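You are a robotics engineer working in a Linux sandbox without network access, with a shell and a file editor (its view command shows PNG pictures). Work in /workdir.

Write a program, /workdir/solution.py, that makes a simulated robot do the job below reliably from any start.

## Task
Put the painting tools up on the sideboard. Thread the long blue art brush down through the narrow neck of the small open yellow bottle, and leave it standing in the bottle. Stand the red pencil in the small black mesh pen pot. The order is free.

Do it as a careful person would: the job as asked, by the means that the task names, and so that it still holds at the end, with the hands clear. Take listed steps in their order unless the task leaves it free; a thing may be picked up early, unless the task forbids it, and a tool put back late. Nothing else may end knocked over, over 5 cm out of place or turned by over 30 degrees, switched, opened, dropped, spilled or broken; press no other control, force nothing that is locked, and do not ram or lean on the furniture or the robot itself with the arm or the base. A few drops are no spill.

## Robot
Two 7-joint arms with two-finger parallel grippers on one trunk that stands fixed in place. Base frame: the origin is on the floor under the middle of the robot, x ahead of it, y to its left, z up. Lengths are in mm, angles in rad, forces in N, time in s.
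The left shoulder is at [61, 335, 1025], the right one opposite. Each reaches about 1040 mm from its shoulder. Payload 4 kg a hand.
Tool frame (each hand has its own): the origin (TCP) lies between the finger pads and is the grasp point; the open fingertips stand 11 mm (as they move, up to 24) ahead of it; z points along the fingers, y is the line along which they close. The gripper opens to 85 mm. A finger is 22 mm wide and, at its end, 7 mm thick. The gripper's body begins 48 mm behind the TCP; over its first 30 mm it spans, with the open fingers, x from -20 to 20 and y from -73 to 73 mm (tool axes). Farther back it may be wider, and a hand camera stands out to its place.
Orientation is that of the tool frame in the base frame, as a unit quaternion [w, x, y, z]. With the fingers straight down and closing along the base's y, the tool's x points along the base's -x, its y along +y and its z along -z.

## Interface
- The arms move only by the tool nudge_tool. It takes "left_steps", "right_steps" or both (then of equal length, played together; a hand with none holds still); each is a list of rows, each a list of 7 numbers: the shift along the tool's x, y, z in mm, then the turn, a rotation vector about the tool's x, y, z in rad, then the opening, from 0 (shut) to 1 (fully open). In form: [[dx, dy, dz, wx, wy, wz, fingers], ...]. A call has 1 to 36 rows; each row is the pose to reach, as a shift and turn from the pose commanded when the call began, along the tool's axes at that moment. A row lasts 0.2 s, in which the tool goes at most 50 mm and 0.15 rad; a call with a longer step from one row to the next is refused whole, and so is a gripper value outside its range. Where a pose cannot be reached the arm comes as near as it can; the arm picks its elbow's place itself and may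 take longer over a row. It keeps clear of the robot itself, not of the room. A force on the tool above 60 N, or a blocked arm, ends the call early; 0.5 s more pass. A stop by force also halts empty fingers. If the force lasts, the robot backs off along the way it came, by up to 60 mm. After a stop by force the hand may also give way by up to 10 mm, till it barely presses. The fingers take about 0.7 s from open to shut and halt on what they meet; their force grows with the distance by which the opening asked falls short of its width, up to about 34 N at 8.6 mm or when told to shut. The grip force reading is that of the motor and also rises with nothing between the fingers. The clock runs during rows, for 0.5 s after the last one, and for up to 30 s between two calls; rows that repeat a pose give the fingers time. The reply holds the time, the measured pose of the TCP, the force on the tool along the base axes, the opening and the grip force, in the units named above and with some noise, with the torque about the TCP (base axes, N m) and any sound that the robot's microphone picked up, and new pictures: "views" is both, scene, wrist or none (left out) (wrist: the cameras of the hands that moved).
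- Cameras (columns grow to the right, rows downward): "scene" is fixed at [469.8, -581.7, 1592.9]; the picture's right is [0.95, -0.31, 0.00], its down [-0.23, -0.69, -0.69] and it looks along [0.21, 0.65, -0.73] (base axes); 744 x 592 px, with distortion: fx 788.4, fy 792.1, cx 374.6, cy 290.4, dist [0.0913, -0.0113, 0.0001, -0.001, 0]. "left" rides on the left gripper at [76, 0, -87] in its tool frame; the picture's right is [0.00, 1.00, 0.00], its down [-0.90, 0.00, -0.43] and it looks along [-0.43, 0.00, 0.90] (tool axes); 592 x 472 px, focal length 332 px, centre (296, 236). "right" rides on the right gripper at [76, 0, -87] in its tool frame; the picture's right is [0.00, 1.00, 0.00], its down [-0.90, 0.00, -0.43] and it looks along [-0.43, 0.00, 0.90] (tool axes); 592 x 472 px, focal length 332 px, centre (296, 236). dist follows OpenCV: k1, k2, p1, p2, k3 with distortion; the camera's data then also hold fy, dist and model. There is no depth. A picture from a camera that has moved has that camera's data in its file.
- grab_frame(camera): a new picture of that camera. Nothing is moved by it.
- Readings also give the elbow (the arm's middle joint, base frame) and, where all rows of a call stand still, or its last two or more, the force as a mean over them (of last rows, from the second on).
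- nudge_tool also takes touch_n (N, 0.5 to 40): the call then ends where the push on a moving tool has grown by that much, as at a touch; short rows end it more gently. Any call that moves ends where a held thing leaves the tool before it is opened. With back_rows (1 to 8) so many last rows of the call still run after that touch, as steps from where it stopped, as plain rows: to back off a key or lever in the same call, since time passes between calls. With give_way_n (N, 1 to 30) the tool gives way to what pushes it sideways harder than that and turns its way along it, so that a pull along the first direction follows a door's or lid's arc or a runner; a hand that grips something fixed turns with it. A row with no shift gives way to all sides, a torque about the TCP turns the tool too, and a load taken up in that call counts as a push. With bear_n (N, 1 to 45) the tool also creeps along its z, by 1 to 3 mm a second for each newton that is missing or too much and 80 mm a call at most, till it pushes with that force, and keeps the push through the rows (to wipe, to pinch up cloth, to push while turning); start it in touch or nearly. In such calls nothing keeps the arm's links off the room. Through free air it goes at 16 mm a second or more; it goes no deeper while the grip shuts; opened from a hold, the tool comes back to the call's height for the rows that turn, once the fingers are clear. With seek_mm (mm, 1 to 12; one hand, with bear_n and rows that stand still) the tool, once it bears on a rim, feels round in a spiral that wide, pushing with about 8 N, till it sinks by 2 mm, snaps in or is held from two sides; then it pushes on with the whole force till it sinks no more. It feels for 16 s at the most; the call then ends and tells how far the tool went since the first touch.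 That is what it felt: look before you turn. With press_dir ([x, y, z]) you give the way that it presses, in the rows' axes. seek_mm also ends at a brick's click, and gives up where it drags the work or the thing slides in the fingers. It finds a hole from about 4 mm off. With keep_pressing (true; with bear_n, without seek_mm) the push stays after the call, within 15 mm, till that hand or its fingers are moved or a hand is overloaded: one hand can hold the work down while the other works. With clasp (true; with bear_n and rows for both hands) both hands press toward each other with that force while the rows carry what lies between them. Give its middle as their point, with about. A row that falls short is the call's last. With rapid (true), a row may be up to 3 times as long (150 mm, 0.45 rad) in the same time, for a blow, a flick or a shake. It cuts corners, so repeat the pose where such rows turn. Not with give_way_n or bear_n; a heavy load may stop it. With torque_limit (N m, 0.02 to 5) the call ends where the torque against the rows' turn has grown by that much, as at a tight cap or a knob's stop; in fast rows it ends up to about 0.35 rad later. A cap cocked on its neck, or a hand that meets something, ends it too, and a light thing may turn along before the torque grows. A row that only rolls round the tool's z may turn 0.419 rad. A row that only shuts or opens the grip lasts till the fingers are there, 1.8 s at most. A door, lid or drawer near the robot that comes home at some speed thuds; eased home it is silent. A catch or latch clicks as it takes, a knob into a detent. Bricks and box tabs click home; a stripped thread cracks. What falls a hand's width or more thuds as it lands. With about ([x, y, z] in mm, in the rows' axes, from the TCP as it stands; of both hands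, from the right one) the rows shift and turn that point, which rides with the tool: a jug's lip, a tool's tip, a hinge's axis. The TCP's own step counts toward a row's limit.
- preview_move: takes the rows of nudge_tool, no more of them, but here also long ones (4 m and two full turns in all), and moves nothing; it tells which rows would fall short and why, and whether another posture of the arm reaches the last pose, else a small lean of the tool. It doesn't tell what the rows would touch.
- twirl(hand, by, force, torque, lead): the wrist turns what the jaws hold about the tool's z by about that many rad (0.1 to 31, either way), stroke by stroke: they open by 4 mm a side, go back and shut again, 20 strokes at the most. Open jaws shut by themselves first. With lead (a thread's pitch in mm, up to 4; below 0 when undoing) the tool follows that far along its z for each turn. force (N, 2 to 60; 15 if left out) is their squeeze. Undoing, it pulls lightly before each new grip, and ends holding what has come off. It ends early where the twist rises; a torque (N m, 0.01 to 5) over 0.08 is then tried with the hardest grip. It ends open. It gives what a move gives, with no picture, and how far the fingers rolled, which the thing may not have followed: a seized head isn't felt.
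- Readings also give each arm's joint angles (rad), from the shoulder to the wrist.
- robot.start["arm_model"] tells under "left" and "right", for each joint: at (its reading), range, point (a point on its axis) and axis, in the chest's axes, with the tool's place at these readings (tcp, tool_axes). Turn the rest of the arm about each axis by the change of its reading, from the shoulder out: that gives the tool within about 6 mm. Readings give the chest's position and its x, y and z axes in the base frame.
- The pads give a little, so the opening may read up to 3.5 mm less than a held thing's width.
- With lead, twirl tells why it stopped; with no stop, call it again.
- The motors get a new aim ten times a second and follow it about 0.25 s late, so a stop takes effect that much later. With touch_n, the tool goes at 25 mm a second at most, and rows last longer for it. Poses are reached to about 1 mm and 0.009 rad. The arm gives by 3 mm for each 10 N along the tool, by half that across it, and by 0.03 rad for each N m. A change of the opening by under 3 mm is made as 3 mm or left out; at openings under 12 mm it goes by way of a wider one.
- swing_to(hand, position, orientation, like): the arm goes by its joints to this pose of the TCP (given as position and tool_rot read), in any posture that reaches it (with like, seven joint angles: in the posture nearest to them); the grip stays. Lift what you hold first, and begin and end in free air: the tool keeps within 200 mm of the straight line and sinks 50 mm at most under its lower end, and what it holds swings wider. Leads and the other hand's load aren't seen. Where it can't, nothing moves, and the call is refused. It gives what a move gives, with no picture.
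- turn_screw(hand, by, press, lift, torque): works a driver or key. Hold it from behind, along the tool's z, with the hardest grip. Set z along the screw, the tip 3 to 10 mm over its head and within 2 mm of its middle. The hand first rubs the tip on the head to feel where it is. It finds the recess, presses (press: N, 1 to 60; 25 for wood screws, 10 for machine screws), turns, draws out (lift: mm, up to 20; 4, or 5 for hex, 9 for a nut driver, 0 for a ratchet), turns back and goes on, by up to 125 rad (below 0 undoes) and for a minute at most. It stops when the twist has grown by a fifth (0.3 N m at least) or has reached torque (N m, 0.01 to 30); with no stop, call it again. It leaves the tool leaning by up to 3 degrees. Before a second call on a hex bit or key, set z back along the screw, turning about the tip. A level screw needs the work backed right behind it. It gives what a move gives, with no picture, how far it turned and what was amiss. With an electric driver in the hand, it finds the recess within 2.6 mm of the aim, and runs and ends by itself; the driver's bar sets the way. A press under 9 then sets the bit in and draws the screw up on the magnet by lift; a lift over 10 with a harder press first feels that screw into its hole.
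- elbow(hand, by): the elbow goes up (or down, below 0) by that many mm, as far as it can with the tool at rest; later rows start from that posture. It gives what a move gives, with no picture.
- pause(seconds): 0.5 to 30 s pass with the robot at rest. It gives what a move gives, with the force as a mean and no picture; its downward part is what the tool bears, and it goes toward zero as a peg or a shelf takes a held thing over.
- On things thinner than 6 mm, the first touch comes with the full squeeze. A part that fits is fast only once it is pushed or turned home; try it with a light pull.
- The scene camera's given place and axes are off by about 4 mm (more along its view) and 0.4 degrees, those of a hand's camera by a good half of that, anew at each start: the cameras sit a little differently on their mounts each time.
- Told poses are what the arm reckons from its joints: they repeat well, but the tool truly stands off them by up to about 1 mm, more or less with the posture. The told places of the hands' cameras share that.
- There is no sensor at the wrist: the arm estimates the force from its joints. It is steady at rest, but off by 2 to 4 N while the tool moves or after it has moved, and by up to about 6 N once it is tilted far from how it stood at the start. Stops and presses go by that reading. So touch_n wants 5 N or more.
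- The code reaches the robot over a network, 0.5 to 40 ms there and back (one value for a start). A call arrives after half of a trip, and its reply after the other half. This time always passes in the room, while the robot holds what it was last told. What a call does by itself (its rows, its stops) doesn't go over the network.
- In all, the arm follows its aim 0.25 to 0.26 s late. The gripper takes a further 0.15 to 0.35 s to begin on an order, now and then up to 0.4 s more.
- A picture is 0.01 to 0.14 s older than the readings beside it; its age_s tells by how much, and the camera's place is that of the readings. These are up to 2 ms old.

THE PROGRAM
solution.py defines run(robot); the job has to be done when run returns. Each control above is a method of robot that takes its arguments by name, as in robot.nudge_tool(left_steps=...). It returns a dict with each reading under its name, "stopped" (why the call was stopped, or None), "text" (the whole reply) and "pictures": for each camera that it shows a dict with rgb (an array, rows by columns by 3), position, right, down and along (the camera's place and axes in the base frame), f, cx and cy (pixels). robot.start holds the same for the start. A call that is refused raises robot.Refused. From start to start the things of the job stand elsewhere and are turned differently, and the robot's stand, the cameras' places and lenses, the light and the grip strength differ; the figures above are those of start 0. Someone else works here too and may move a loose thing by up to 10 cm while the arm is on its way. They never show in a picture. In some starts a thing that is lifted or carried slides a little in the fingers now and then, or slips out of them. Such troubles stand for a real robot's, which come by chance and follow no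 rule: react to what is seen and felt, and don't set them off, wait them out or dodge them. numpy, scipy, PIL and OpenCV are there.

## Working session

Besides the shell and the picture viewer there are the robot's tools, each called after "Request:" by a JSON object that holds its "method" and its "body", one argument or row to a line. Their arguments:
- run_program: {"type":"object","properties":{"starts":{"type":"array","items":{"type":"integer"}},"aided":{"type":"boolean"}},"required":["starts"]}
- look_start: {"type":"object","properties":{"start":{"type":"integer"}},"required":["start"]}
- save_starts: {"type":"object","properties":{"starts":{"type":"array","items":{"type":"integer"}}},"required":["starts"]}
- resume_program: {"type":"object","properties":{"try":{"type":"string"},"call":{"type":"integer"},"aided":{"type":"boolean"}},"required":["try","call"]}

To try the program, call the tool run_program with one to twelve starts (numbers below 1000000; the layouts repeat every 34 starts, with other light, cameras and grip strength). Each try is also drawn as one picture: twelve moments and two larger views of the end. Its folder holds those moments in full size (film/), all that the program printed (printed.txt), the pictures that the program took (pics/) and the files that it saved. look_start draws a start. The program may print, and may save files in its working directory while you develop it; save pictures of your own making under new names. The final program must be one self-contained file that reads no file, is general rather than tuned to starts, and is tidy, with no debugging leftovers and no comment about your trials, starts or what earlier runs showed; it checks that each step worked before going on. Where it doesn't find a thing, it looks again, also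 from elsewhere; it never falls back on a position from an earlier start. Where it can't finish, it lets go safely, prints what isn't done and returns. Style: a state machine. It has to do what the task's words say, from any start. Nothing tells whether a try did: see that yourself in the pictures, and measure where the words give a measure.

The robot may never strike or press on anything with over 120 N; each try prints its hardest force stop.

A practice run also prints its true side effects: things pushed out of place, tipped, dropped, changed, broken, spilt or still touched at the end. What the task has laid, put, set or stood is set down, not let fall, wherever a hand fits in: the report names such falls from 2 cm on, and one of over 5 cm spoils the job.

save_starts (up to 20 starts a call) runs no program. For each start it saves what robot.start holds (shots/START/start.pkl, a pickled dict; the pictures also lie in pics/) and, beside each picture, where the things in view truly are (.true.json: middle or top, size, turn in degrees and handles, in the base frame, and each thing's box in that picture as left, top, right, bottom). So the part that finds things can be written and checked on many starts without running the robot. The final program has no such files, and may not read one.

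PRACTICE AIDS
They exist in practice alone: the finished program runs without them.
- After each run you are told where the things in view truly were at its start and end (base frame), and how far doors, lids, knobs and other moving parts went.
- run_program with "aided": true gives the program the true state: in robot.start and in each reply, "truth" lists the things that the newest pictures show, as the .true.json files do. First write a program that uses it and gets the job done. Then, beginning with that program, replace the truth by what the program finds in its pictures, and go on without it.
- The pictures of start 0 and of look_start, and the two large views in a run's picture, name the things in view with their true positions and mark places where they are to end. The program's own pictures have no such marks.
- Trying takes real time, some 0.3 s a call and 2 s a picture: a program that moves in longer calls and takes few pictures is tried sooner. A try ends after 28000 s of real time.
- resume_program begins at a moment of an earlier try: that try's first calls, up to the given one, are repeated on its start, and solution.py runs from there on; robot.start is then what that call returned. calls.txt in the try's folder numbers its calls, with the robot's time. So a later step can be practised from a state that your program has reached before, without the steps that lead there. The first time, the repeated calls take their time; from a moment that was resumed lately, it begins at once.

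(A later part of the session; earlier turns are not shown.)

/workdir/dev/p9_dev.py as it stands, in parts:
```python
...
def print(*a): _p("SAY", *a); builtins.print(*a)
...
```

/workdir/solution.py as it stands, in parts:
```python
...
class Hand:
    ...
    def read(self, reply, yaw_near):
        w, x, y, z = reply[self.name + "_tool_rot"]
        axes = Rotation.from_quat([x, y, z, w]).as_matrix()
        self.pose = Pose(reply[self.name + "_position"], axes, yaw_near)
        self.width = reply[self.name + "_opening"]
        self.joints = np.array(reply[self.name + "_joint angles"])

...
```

View /workdir/dev/look_2021.png

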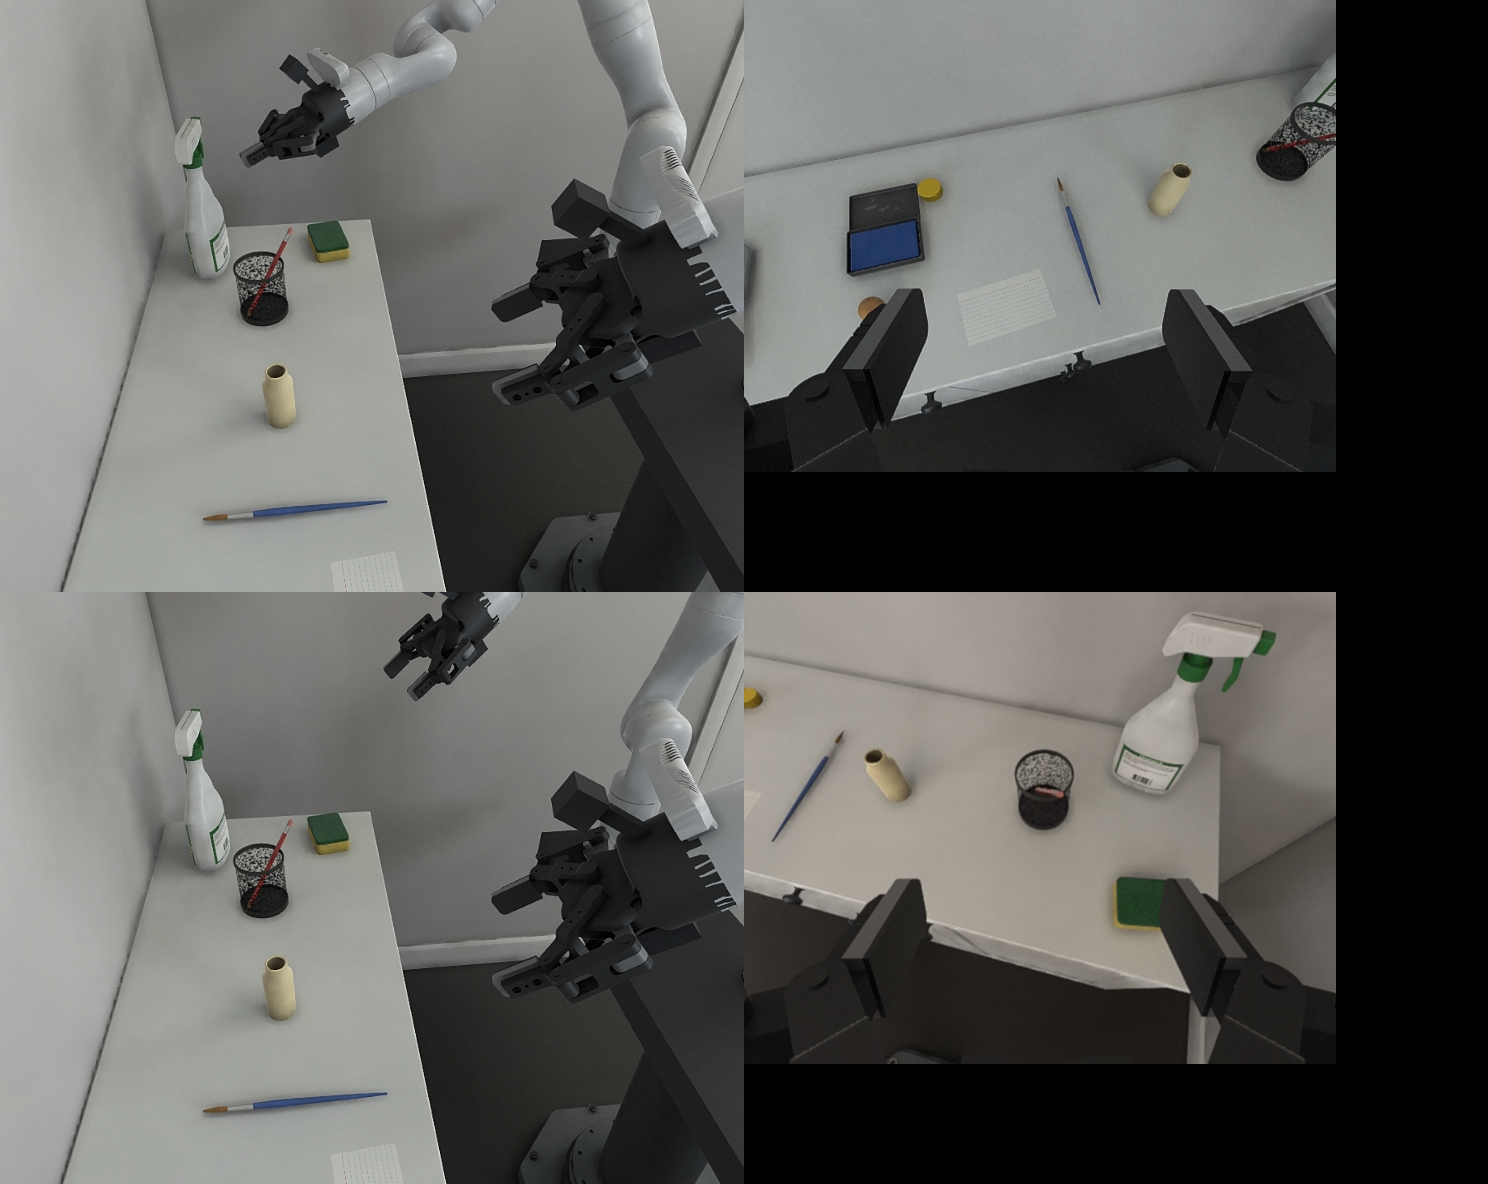

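Request:
{"method": "run_program", "body": {
  "starts": [2023,2024,2025,2026,2027,2028,2029,2030,2031,2032,2033]
}}

```text
start 2023: the program ran to its end; ended at 208 s after 143 calls; force stops 0; side effects: none; picture: runs/029_start2023/film.png
truly, at the start (base frame, mm): pencil middle [680.0, -120.0, 804.0], turned 0.0 degrees; pen pot middle [750.0, -220.0, 849.0], turned 0.0 degrees; art brush middle [700.0, 170.0, 805.0], turned 0.0 degrees; gum bottle middle [720.0, 20.0, 847.0], turned 0.0 degrees; index card middle [620.0, 300.0, 800.0], turned -86.0 degrees; sponge middle [630.0, -400.0, 816.0]
truly, at the end (base frame, mm): pencil middle [777.0, -205.0, 888.0], turned -147.0 degrees; pen pot middle [750.0, -220.0, 849.0], turned 0.0 degrees; art brush middle [725.0, 15.0, 916.0], turned -40.0 degrees; gum bottle middle [718.0, 22.0, 847.0], turned 0.0 degrees; index card middle [620.0, 300.0, 800.0], turned -86.0 degrees; spray bottle trigger middle [844.0, -406.0, 1025.0], turned to -0.0 degrees (shut 0.0, open 20.0); sponge middle [630.0, -400.0, 816.0]; rubber stamp middle [640.0, 460.0, 839.0], turned -80.0 degrees; spray bottle middle [850.0, -370.0, 935.0], turned 80.0 degrees
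truly, parts that move: spray bottle trigger turns from 0 (shut) to 20 (open) degrees: -0 at the start, -0 to -0 on the way, -0 at the end; top sideboard drawer slides from 0 (shut) to 308 (open) mm: 0 at the start, 0 to 0 on the way, 0 at the end; right sideboard door turns from 0 (shut) to 108 (open) degrees: 0 at the start, 0 to 0 on the way, 0 at the end; middle sideboard drawer slides from 0 (shut) to 308 (open) mm: 0 at the start, 0 to 0 on the way, 0 at the end
Done: the pencil stands in the pen pot.
Done: the art brush stands in the yellow bottle.

start 2024: the program ran to its end; ended at 209 s after 149 calls; force stops 0; side effects: none; picture: runs/029_start2024/film.png
truly, at the start (base frame, mm): pencil middle [680.0, -20.0, 804.0], turned 0.0 degrees; pen pot middle [750.0, -120.0, 849.0], turned 0.0 degrees; art brush middle [700.0, 270.0, 805.0], turned 0.0 degrees; gum bottle middle [720.0, 120.0, 847.0], turned 0.0 degrees; sponge middle [630.0, -300.0, 816.0]; spray bottle trigger middle [844.0, -306.0, 1025.0], turned to -0.0 degrees (shut 0.0, open 20.0)
truly, at the end (base frame, mm): pencil middle [776.0, -103.0, 889.0], turned -143.0 degrees; pen pot middle [751.0, -120.0, 849.0], turned 0.0 degrees; art brush middle [728.0, 112.0, 913.0], turned -44.0 degrees; gum bottle middle [720.0, 120.0, 847.0], turned 0.0 degrees; spray bottle trigger middle [844.0, -306.0, 1025.0], turned to -0.0 degrees (shut 0.0, open 20.0); sponge middle [630.0, -300.0, 816.0]; index card middle [620.0, 400.0, 800.0], turned -86.0 degrees; spray bottle middle [850.0, -270.0, 935.0], turned 80.0 degrees
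truly, parts that move: spray bottle trigger turns from 0 (shut) to 20 (open) degrees: -0 at the start, -0 to -0 on the way, -0 at the end; top sideboard drawer slides from 0 (shut) to 308 (open) mm: 0 at the start, 0 to 0 on the way, 0 at the end; right sideboard door turns from 0 (shut) to 108 (open) degrees: 0 at the start, 0 to 0 on the way, 0 at the end; middle sideboard drawer slides from 0 (shut) to 308 (open) mm: 0 at the start, 0 to 0 on the way, 0 at the end
Done: the pencil stands in the pen pot.
Done: the art brush stands in the yellow bottle.

start 2025: the program ran to its end; ended at 379 s after 249 calls; force stops 0; side effects: none; picture: runs/029_start2025/film.png
truly, at the start (base frame, mm): pencil middle [680.0, -120.0, 804.0], turned 0.0 degrees; pen pot middle [750.0, -220.0, 849.0], turned 0.0 degrees; art brush middle [700.0, 170.0, 805.0], turned 0.0 degrees; gum bottle middle [720.0, 20.0, 847.0], turned 0.0 degrees
truly, at the end (base frame, mm): pencil middle [778.0, -207.0, 889.0], turned -156.0 degrees; pen pot middle [750.0, -220.0, 849.0], turned 0.0 degrees; art brush middle [727.0, 13.0, 916.0], turned -44.0 degrees; gum bottle middle [719.0, 21.0, 847.0], turned 0.0 degrees; index card middle [620.0, 300.0, 800.0], turned -86.0 degrees; spray bottle trigger middle [844.0, -406.0, 1025.0], turned to -0.0 degrees (shut 0.0, open 20.0); sponge middle [630.0, -400.0, 816.0]; rubber stamp middle [640.0, 460.0, 839.0], turned -80.0 degrees; spray bottle middle [850.0, -370.0, 935.0], turned 80.0 degrees
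truly, parts that move: spray bottle trigger turns from 0 (shut) to 20 (open) degrees: -0 at the start, -0 to -0 on the way, -0 at the end; top sideboard drawer slides from 0 (shut) to 308 (open) mm: 0 at the start, 0 to 0 on the way, 0 at the end; right sideboard door turns from 0 (shut) to 108 (open) degrees: 0 at the start, 0 to 0 on the way, 0 at the end; middle sideboard drawer slides from 0 (shut) to 308 (open) mm: 0 at the start, 0 to 0 on the way, 0 at the end
The art brush: it left the fingers.
The art brush: it left the fingers.
Done: the pencil stands in the pen pot.
Done: the art brush stands in the yellow bottle.

start 2026: the program ran to its end; ended at 256 s after 186 calls; force stops 0; side effects: none; picture: runs/029_start2026/film.png
truly, at the start (base frame, mm): pencil middle [680.0, -120.0, 804.0], turned 0.0 degrees; pen pot middle [750.0, -220.0, 849.0], turned 0.0 degrees; art brush middle [700.0, 170.0, 805.0], turned 0.0 degrees; gum bottle middle [720.0, 20.0, 847.0], turned 0.0 degrees; index card middle [620.0, 300.0, 800.0], turned -86.0 degrees; sponge middle [630.0, -400.0, 816.0]
truly, at the end (base frame, mm): pencil middle [778.0, -207.0, 889.0], turned -155.0 degrees; pen pot middle [750.0, -220.0, 849.0], turned 0.0 degrees; art brush middle [727.0, 16.0, 916.0], turned -34.0 degrees; gum bottle middle [719.0, 20.0, 847.0], turned 0.0 degrees; index card middle [620.0, 300.0, 800.0], turned -86.0 degrees; spray bottle trigger middle [844.0, -406.0, 1025.0], turned to -0.0 degrees (shut 0.0, open 20.0); sponge middle [630.0, -400.0, 816.0]; rubber stamp middle [640.0, 460.0, 839.0], turned -80.0 degrees; spray bottle middle [850.0, -370.0, 935.0], turned 80.0 degrees
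truly, parts that move: spray bottle trigger turns from 0 (shut) to 20 (open) degrees: -0 at the start, -0 to -0 on the way, -0 at the end; top sideboard drawer slides from 0 (shut) to 308 (open) mm: 0 at the start, 0 to 0 on the way, 0 at the end; right sideboard door turns from 0 (shut) to 108 (open) degrees: 0 at the start, 0 to 0 on the way, 0 at the end; middle sideboard drawer slides from 0 (shut) to 308 (open) mm: 0 at the start, 0 to 0 on the way, 0 at the end
The pencil: it left the fingers.
Done: the pencil stands in the pen pot.
Done: the art brush stands in the yellow bottle.

start 2027: the program ran to its end; ended at 232 s after 157 calls; force stops 0; side effects: none; picture: runs/029_start2027/film.png
truly, at the start (base frame, mm): pencil middle [680.0, -170.0, 804.0], turned 0.0 degrees; pen pot middle [750.0, -270.0, 849.0], turned 0.0 degrees; art brush middle [700.0, 120.0, 805.0], turned 0.0 degrees; gum bottle middle [720.0, -30.0, 847.0], turned 0.0 degrees; index card middle [620.0, 250.0, 800.0], turned -86.0 degrees
truly, at the end (base frame, mm): pencil middle [779.0, -259.0, 889.0], turned -157.0 degrees; pen pot middle [750.0, -270.0, 849.0], turned 0.0 degrees; art brush middle [728.0, -38.0, 916.0], turned -45.0 degrees; gum bottle middle [721.0, -30.0, 847.0], turned 0.0 degrees; index card middle [620.0, 250.0, 800.0], turned -86.0 degrees; rubber stamp middle [640.0, 410.0, 839.0], turned -80.0 degrees; spray bottle trigger middle [844.0, -456.0, 1025.0], turned to -0.0 degrees (shut 0.0, open 20.0); sponge middle [630.0, -450.0, 816.0]
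truly, parts that move: spray bottle trigger turns from 0 (shut) to 20 (open) degrees: -0 at the start, -0 to -0 on the way, -0 at the end; top sideboard drawer slides from 0 (shut) to 308 (open) mm: 0 at the start, 0 to 0 on the way, 0 at the end; middle sideboard drawer slides from 0 (shut) to 308 (open) mm: 0 at the start, 0 to 0 on the way, 0 at the end
Done: the pencil stands in the pen pot.
Done: the art brush stands in the yellow bottle.

start 2028: the program ran to its end; ended at 292 s after 206 calls; force stops 0; side effects: none; picture: runs/029_start2028/film.png
truly, at the start (base frame, mm): pencil middle [680.0, -120.0, 804.0], turned 0.0 degrees; pen pot middle [750.0, -220.0, 849.0], turned 0.0 degrees; art brush middle [700.0, 170.0, 805.0], turned 0.0 degrees; gum bottle middle [720.0, 20.0, 847.0], turned 0.0 degrees; index card middle [620.0, 300.0, 800.0], turned -86.0 degrees; sponge middle [630.0, -400.0, 816.0]
truly, at the end (base frame, mm): pencil middle [778.0, -207.0, 889.0], turned -153.0 degrees; pen pot middle [750.0, -220.0, 849.0], turned 0.0 degrees; art brush middle [729.0, 12.0, 914.0], turned -44.0 degrees; gum bottle middle [720.0, 20.0, 847.0], turned 0.0 degrees; index card middle [620.0, 300.0, 800.0], turned -86.0 degrees; spray bottle trigger middle [844.0, -406.0, 1025.0], turned to -0.0 degrees (shut 0.0, open 20.0); sponge middle [630.0, -400.0, 816.0]; rubber stamp middle [640.0, 460.0, 839.0], turned -80.0 degrees; spray bottle middle [850.0, -370.0, 935.0], turned 80.0 degrees
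truly, parts that move: spray bottle trigger turns from 0 (shut) to 20 (open) degrees: -0 at the start, -0 to -0 on the way, -0 at the end; top sideboard drawer slides from 0 (shut) to 308 (open) mm: 0 at the start, 0 to 0 on the way, 0 at the end; right sideboard door turns from 0 (shut) to 108 (open) degrees: 0 at the start, 0 to 0 on the way, 0 at the end; middle sideboard drawer slides from 0 (shut) to 308 (open) mm: 0 at the start, 0 to 0 on the way, 0 at the end
The pencil: it left the fingers.
The art brush: it left the fingers.
The art brush: it left the fingers.
Done: the pencil stands in the pen pot.
Done: the art brush stands in the yellow bottle.

start 2029: the program ran to its end; ended at 196 s after 129 calls; force stops 0; side effects: none; picture: runs/029_start2029/film.png
truly, at the start (base frame, mm): pencil middle [680.0, -120.0, 804.0], turned 0.0 degrees; pen pot middle [750.0, -220.0, 849.0], turned 0.0 degrees; art brush middle [700.0, 170.0, 805.0], turned 0.0 degrees; gum bottle middle [720.0, 20.0, 847.0], turned 0.0 degrees
truly, at the end (base frame, mm): pencil middle [778.0, -207.0, 889.0], turned -155.0 degrees; pen pot middle [750.0, -220.0, 849.0], turned 0.0 degrees; art brush middle [726.0, 13.0, 916.0], turned -43.0 degrees; gum bottle middle [719.0, 20.0, 847.0], turned 0.0 degrees; index card middle [620.0, 300.0, 800.0], turned -86.0 degrees; spray bottle trigger middle [844.0, -406.0, 1025.0], turned to -0.0 degrees (shut 0.0, open 20.0); sponge middle [630.0, -400.0, 816.0]; rubber stamp middle [640.0, 460.0, 839.0], turned -80.0 degrees; spray bottle middle [850.0, -370.0, 935.0], turned 80.0 degrees
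truly, parts that move: spray bottle trigger turns from 0 (shut) to 20 (open) degrees: -0 at the start, -0 to -0 on the way, -0 at the end; top sideboard drawer slides from 0 (shut) to 308 (open) mm: 0 at the start, 0 to 0 on the way, 0 at the end; right sideboard door turns from 0 (shut) to 108 (open) degrees: 0 at the start, 0 to 0 on the way, 0 at the end; middle sideboard drawer slides from 0 (shut) to 308 (open) mm: 0 at the start, 0 to 0 on the way, 0 at the end
Done: the pencil stands in the pen pot.
Done: the art brush stands in the yellow bottle.

start 2030: the program ran to its end; ended at 236 s after 152 calls; force stops 0; side effects: none; picture: runs/029_start2030/film.png
truly, at the start (base frame, mm): pencil middle [680.0, -220.0, 804.0], turned 0.0 degrees; pen pot middle [750.0, -320.0, 849.0], turned 0.0 degrees; art brush middle [700.0, 70.0, 805.0], turned 0.0 degrees; gum bottle middle [720.0, -80.0, 847.0], turned 0.0 degrees
truly, at the end (base frame, mm): pencil middle [780.0, -313.0, 889.0], turned -163.0 degrees; pen pot middle [750.0, -319.0, 849.0], turned 0.0 degrees; art brush middle [728.0, -88.0, 913.0], turned -45.0 degrees; gum bottle middle [720.0, -80.0, 847.0], turned 0.0 degrees; rubber stamp middle [640.0, 360.0, 839.0], turned -80.0 degrees; index card middle [620.0, 200.0, 800.0], turned -86.0 degrees; spray bottle trigger middle [844.0, -506.0, 1025.0], turned to -0.0 degrees (shut 0.0, open 20.0); sponge middle [630.0, -500.0, 816.0]; ink pad middle [790.0, 360.0, 808.0], turned -90.0 degrees
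truly, parts that move: spray bottle trigger turns from 0 (shut) to 20 (open) degrees: -0 at the start, -0 to -0 on the way, -0 at the end; top sideboard drawer slides from 0 (shut) to 308 (open) mm: 0 at the start, 0 to 0 on the way, 0 at the end; right sideboard door turns from 0 (shut) to 108 (open) degrees: 0 at the start, 0 to 0 on the way, 0 at the end; middle sideboard drawer slides from 0 (shut) to 308 (open) mm: 0 at the start, 0 to 0 on the way, 0 at the end
The art brush: it left the fingers.
Done: the pencil stands in the pen pot.
Done: the art brush stands in the yellow bottle.

start 2031: the program ran to its end; ended at 196 s after 129 calls; force stops 0; side effects: none; picture: runs/029_start2031/film.png
truly, at the start (base frame, mm): pencil middle [680.0, -120.0, 804.0], turned 0.0 degrees; pen pot middle [750.0, -220.0, 849.0], turned 0.0 degrees; art brush middle [700.0, 170.0, 805.0], turned 0.0 degrees; gum bottle middle [720.0, 20.0, 847.0], turned 0.0 degrees; index card middle [620.0, 300.0, 800.0], turned -86.0 degrees; sponge middle [630.0, -400.0, 816.0]
truly, at the end (base frame, mm): pencil middle [778.0, -208.0, 889.0], turned -154.0 degrees; pen pot middle [750.0, -220.0, 849.0], turned 0.0 degrees; art brush middle [727.0, 13.0, 916.0], turned -41.0 degrees; gum bottle middle [720.0, 20.0, 847.0], turned 0.0 degrees; index card middle [620.0, 300.0, 800.0], turned -86.0 degrees; spray bottle trigger middle [844.0, -406.0, 1025.0], turned to -0.0 degrees (shut 0.0, open 20.0); sponge middle [630.0, -400.0, 816.0]; rubber stamp middle [640.0, 460.0, 839.0], turned -80.0 degrees; spray bottle middle [850.0, -370.0, 935.0], turned 80.0 degrees
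truly, parts that move: spray bottle trigger turns from 0 (shut) to 20 (open) degrees: -0 at the start, -0 to -0 on the way, -0 at the end; top sideboard drawer slides from 0 (shut) to 308 (open) mm: 0 at the start, 0 to 0 on the way, 0 at the end; right sideboard door turns from 0 (shut) to 108 (open) degrees: 0 at the start, 0 to 0 on the way, 0 at the end; middle sideboard drawer slides from 0 (shut) to 308 (open) mm: 0 at the start, 0 to 0 on the way, 0 at the end
Done: the pencil stands in the pen pot.
Done: the art brush stands in the yellow bottle.

start 2032: the program ran to its end; ended at 261 s after 178 calls; force stops 0; side effects: none; picture: runs/029_start2032/film.png
truly, at the start (base frame, mm): pencil middle [730.0, -170.0, 804.0], turned 0.0 degrees; pen pot middle [800.0, -270.0, 849.0], turned 0.0 degrees; art brush middle [750.0, 120.0, 805.0], turned 0.0 degrees; gum bottle middle [770.0, -30.0, 847.0], turned 0.0 degrees
truly, at the end (base frame, mm): pencil middle [829.0, -260.0, 889.0], turned -158.0 degrees; pen pot middle [800.0, -270.0, 849.0], turned 0.0 degrees; art brush middle [777.0, -37.0, 916.0], turned -49.0 degrees; gum bottle middle [770.0, -30.0, 847.0], turned 0.0 degrees; index card middle [670.0, 250.0, 800.0], turned -86.0 degrees; rubber stamp middle [690.0, 410.0, 839.0], turned -80.0 degrees; sponge middle [680.0, -450.0, 816.0]; spray bottle trigger middle [894.0, -456.0, 1025.0], turned to -0.0 degrees (shut 0.0, open 20.0)
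truly, parts that move: spray bottle trigger turns from 0 (shut) to 20 (open) degrees: -0 at the start, -0 to -0 on the way, -0 at the end; top sideboard drawer slides from 0 (shut) to 308 (open) mm: 0 at the start, 0 to 0 on the way, 0 at the end; right sideboard door turns from 0 (shut) to 108 (open) degrees: 0 at the start, 0 to 0 on the way, 0 at the end; middle sideboard drawer slides from 0 (shut) to 308 (open) mm: 0 at the start, 0 to 0 on the way, 0 at the end
The pencil: it left the fingers.
The art brush: it left the fingers.
Done: the pencil stands in the pen pot.
Done: the art brush stands in the yellow bottle.

start 2033: the program ran to its end; ended at 295 s after 202 calls; force stops 0; side effects: none; picture: runs/029_start2033/film.png
truly, at the start (base frame, mm): pencil middle [680.0, -70.0, 804.0], turned 0.0 degrees; pen pot middle [750.0, -170.0, 849.0], turned 0.0 degrees; art brush middle [700.0, 220.0, 805.0], turned 0.0 degrees; gum bottle middle [720.0, 70.0, 847.0], turned 0.0 degrees
truly, at the end (base frame, mm): pencil middle [777.0, -154.0, 888.0], turned -155.0 degrees; pen pot middle [750.0, -170.0, 849.0], turned 0.0 degrees; art brush middle [727.0, 63.0, 916.0], turned -40.0 degrees; gum bottle middle [720.0, 70.0, 847.0], turned 0.0 degrees; spray bottle trigger middle [844.0, -356.0, 1025.0], turned to -0.0 degrees (shut 0.0, open 20.0); sponge middle [630.0, -350.0, 816.0]; index card middle [620.0, 350.0, 800.0], turned -86.0 degrees; rubber stamp middle [640.0, 510.0, 839.0], turned -80.0 degrees; spray bottle middle [850.0, -320.0, 935.0], turned 80.0 degrees
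truly, parts that move: spray bottle trigger turns from 0 (shut) to 20 (open) degrees: -0 at the start, -0 to -0 on the way, -0 at the end; top sideboard drawer slides from 0 (shut) to 308 (open) mm: 0 at the start, 0 to 0 on the way, 0 at the end; right sideboard door turns from 0 (shut) to 108 (open) degrees: 0 at the start, 0 to 0 on the way, 0 at the end; middle sideboard drawer slides from 0 (shut) to 308 (open) mm: 0 at the start, 0 to 0 on the way, 0 at the end
The pencil: it left the fingers.
The pencil: it left the fingers.
The pencil: it left the fingers.
Done: the pencil stands in the pen pot.
Done: the art brush stands in the yellow bottle.
```

```bash
cd /workdir && for d in runs/027_* runs/028_* runs/029_*; do cmp -s $d/solution.py solution.py || echo "DIFFERS $d"; done
python3 - <<'E'
import glob,re
tot=0;tries=0;n=0
code={'swing_to':'S','grab_frame':'g','preview_move':'p','nudge_tool':'n','elbow':'e'}
for d in sorted(glob.glob('runs/02[789]_*')):
    p=open(d+'/printed.txt').read()
    s=p.count('left the fingers'); tot+=s; tries+=s>0; n+=1
    seq=''.join(code[l.split()[3]] for l in open(d+'/calls.txt') if len(l.split())>3)
    # a set-down shows as: watch (floor check), lean, two grips, back off, watch (verify)
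    rel=len(re.findall(r'en?gng'+'nnnn'+r'en?gngn?S',seq))
    print(d,'slips',s,'releases',rel,[l for l in p.splitlines() if 'fingers' not in l and not l.startswith('Done')])
print(n,'tries',tot,'slips in',tries)
E
```

```text
runs/027_start1012 slips 0 releases 2 []
runs/027_start2000 slips 0 releases 2 []
runs/027_start2001 slips 0 releases 2 []
runs/027_start2002 slips 1 releases 1 []
runs/027_start2003 slips 0 releases 2 []
runs/027_start2004 slips 0 releases 2 []
runs/027_start2005 slips 0 releases 2 []
runs/027_start2006 slips 0 releases 2 []
runs/027_start2007 slips 0 releases 2 []
runs/027_start2008 slips 4 releases 2 []
runs/027_start2009 slips 0 releases 2 []
runs/027_start2010 slips 3 releases 2 []
runs/028_start2011 slips 0 releases 2 []
runs/028_start2012 slips 0 releases 2 []
runs/028_start2013 slips 0 releases 2 []
runs/028_start2014 slips 1 releases 2 []
runs/028_start2015 slips 0 releases 2 []
runs/028_start2016 slips 0 releases 2 []
runs/028_start2017 slips 3 releases 2 []
runs/028_start2018 slips 4 releases 2 []
runs/028_start2019 slips 1 releases 2 []
runs/028_start2020 slips 0 releases 2 []
runs/028_start2021 slips 6 releases 1 ['The pencil: the left arm was stopped on its way.']
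runs/028_start2022 slips 0 releases 2 []
runs/029_start2023 slips 0 releases 2 []
runs/029_start2024 slips 0 releases 2 []
runs/029_start2025 slips 2 releases 2 []
runs/029_start2026 slips 1 releases 2 []
runs/029_start2027 slips 0 releases 1 []
runs/029_start2028 slips 3 releases 2 []
runs/029_start2029 slips 0 releases 2 []
runs/029_start2030 slips 1 releases 2 []
runs/029_start2031 slips 0 releases 2 []
runs/029_start2032 slips 2 releases 2 []
runs/029_start2033 slips 3 releases 2 []
35 tries 35 slips in 14
```

View /workdir/runs/029_start2032/film.png

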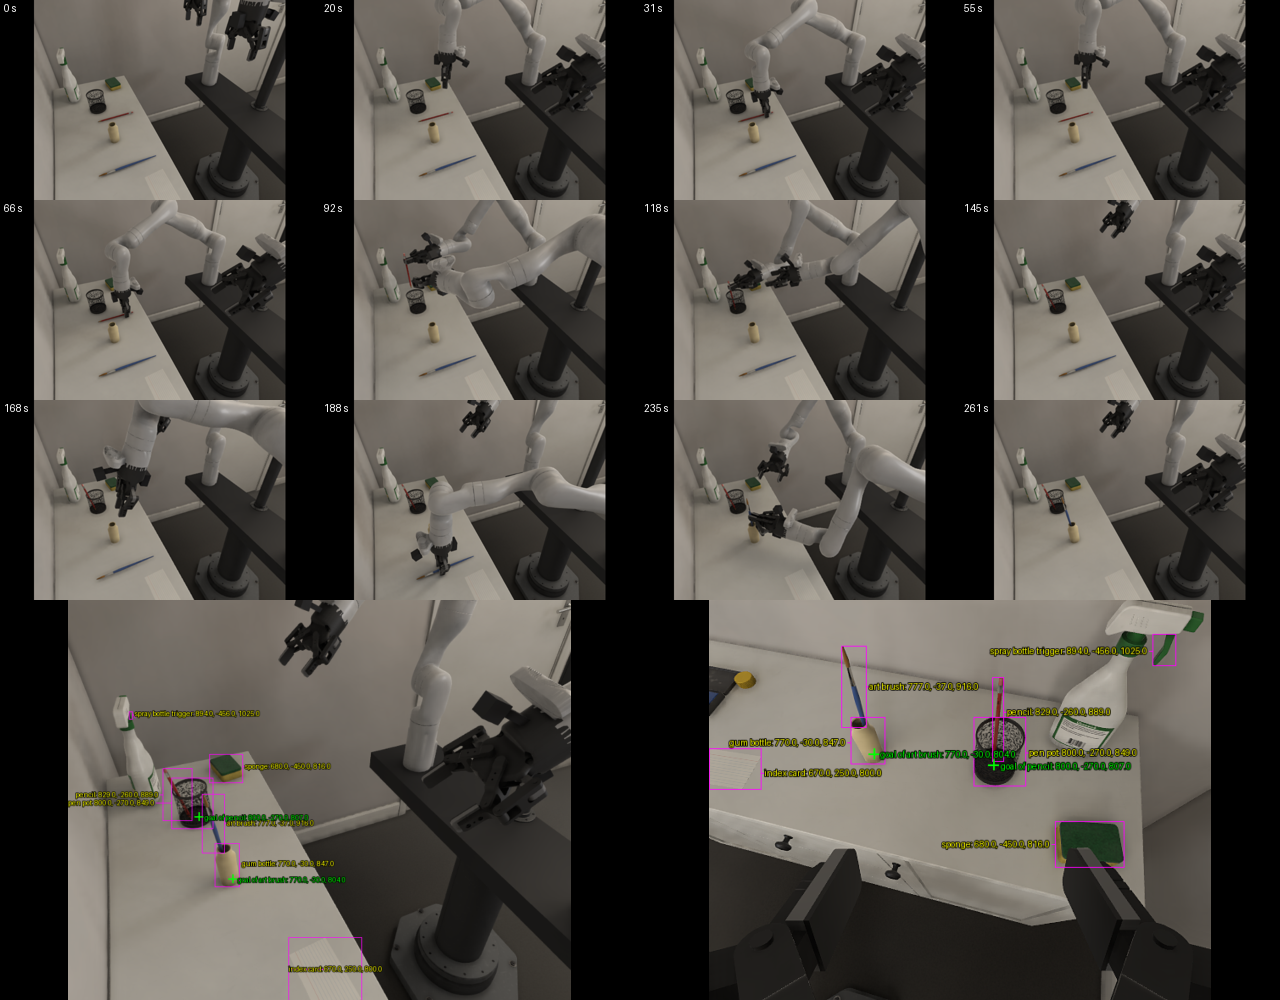

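```bash
cd /workdir && python3 - <<'E'
code={'swing_to':'S','grab_frame':'g','preview_move':'p','nudge_tool':'n','elbow':'e'}
for d in ('runs/029_start2029','runs/027_start2002','runs/029_start2027'):
    print(d); print(''.join(code[l.split()[3]] for l in open(d+'/calls.txt') if len(l.split())>3)); print(open(d+'/printed.txt').read())
E
python3 -c "
from PIL import Image
a,b=[Image.open(f'/workdir/runs/{d}/film.png').crop((0,0,1280,600)) for d in ('027_start2002','029_start2027')]
o=Image.new('RGB',(1280,1200));o.paste(a,(0,0));o.paste(b,(0,600));o.save('/workdir/dev/look_two.png')"
```

```text
runs/029_start2029
SSgggpnngggnggnnnggnnnnnenpnSpengngnegngnegngnnegngnnnnegngnSnnSgggpngggnggnnnggnnnenpnSpengngnegngnegngnnegngnnnnegngnSnnSgggggg
Done: the pencil stands in the pen pot.
Done: the art brush stands in the yellow bottle.

runs/027_start2002
SSgggpnngggnggnnnggnpngggpngggnggnnnggnpngggnggnnnggnnnnenpnSpengngnegngnegngnnegngnnnnegngnnSnSgggpngggnggnnnggnnnnnnSgggpngggnggnnnggnnnenpnSpengngnegngnegngnnegngnnnnegngnSnnSgggggg
The art brush: it left the fingers.
Done: the pencil stands in the pen pot.
Done: the art brush stands in the yellow bottle.

runs/029_start2027
SSgggpnngggnggnpngggpngggnggnpngggnggnnnggnnnnnenpnSpSpSpengngnegngnegngnnegngnnnnegngnnSnSgggpngggnggnnnggnnnenpnSpengngnegngnegngnnegngnnnnegngnSnnSgggggg
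Done: the pencil stands in the pen pot.
Done: the art brush stands in the yellow bottle.
```

View /workdir/dev/look_two.png

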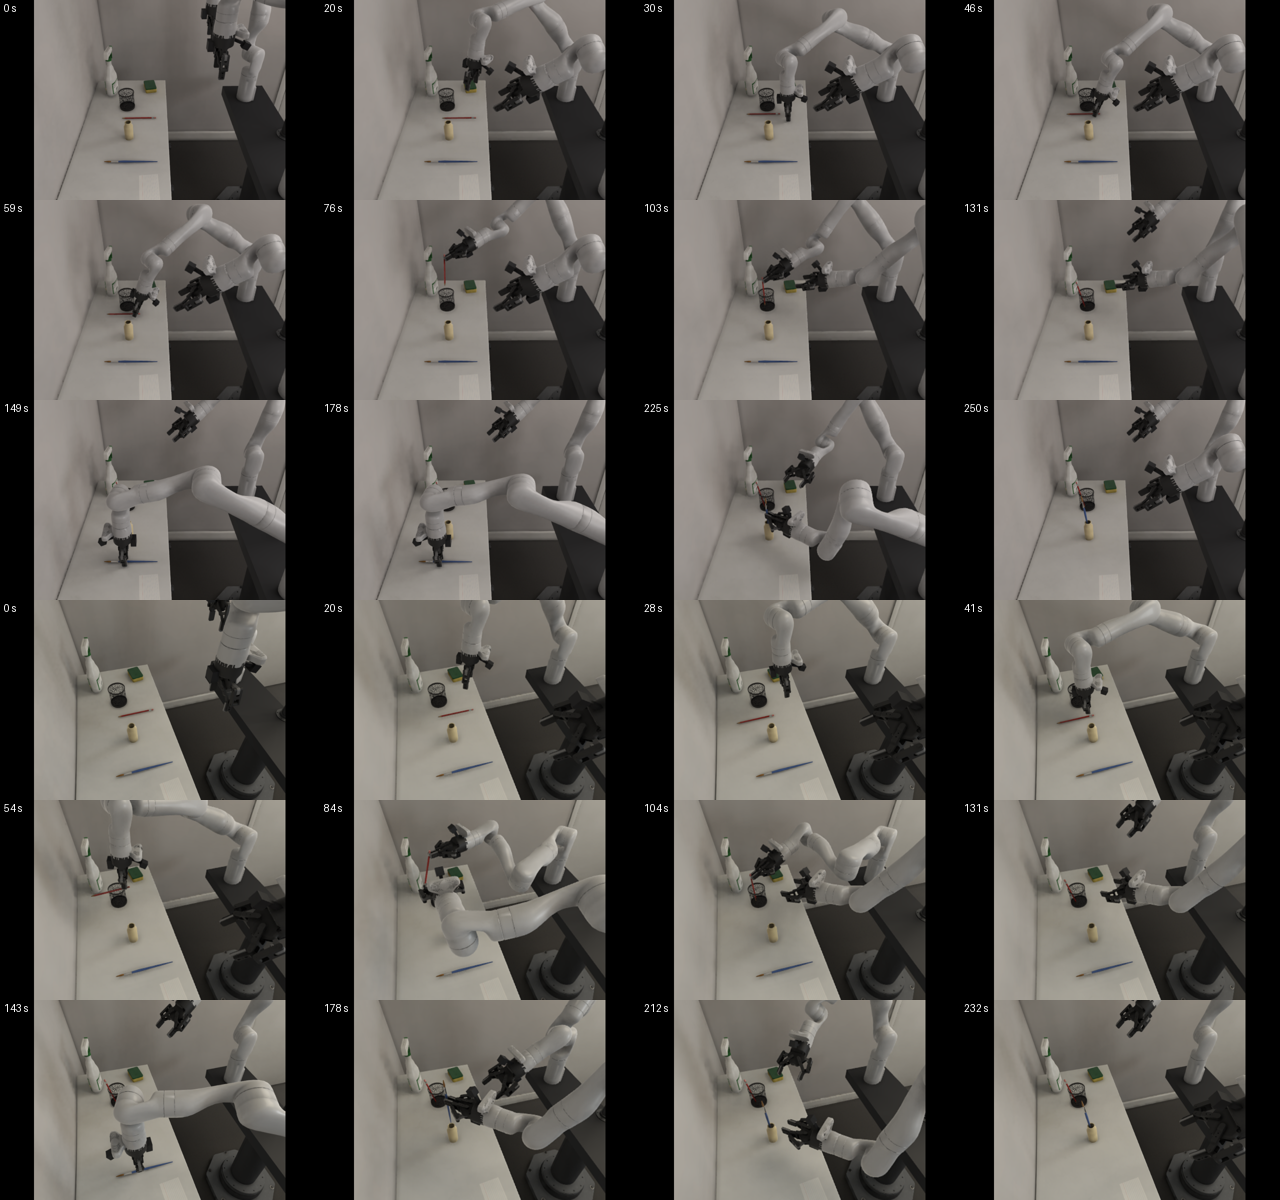

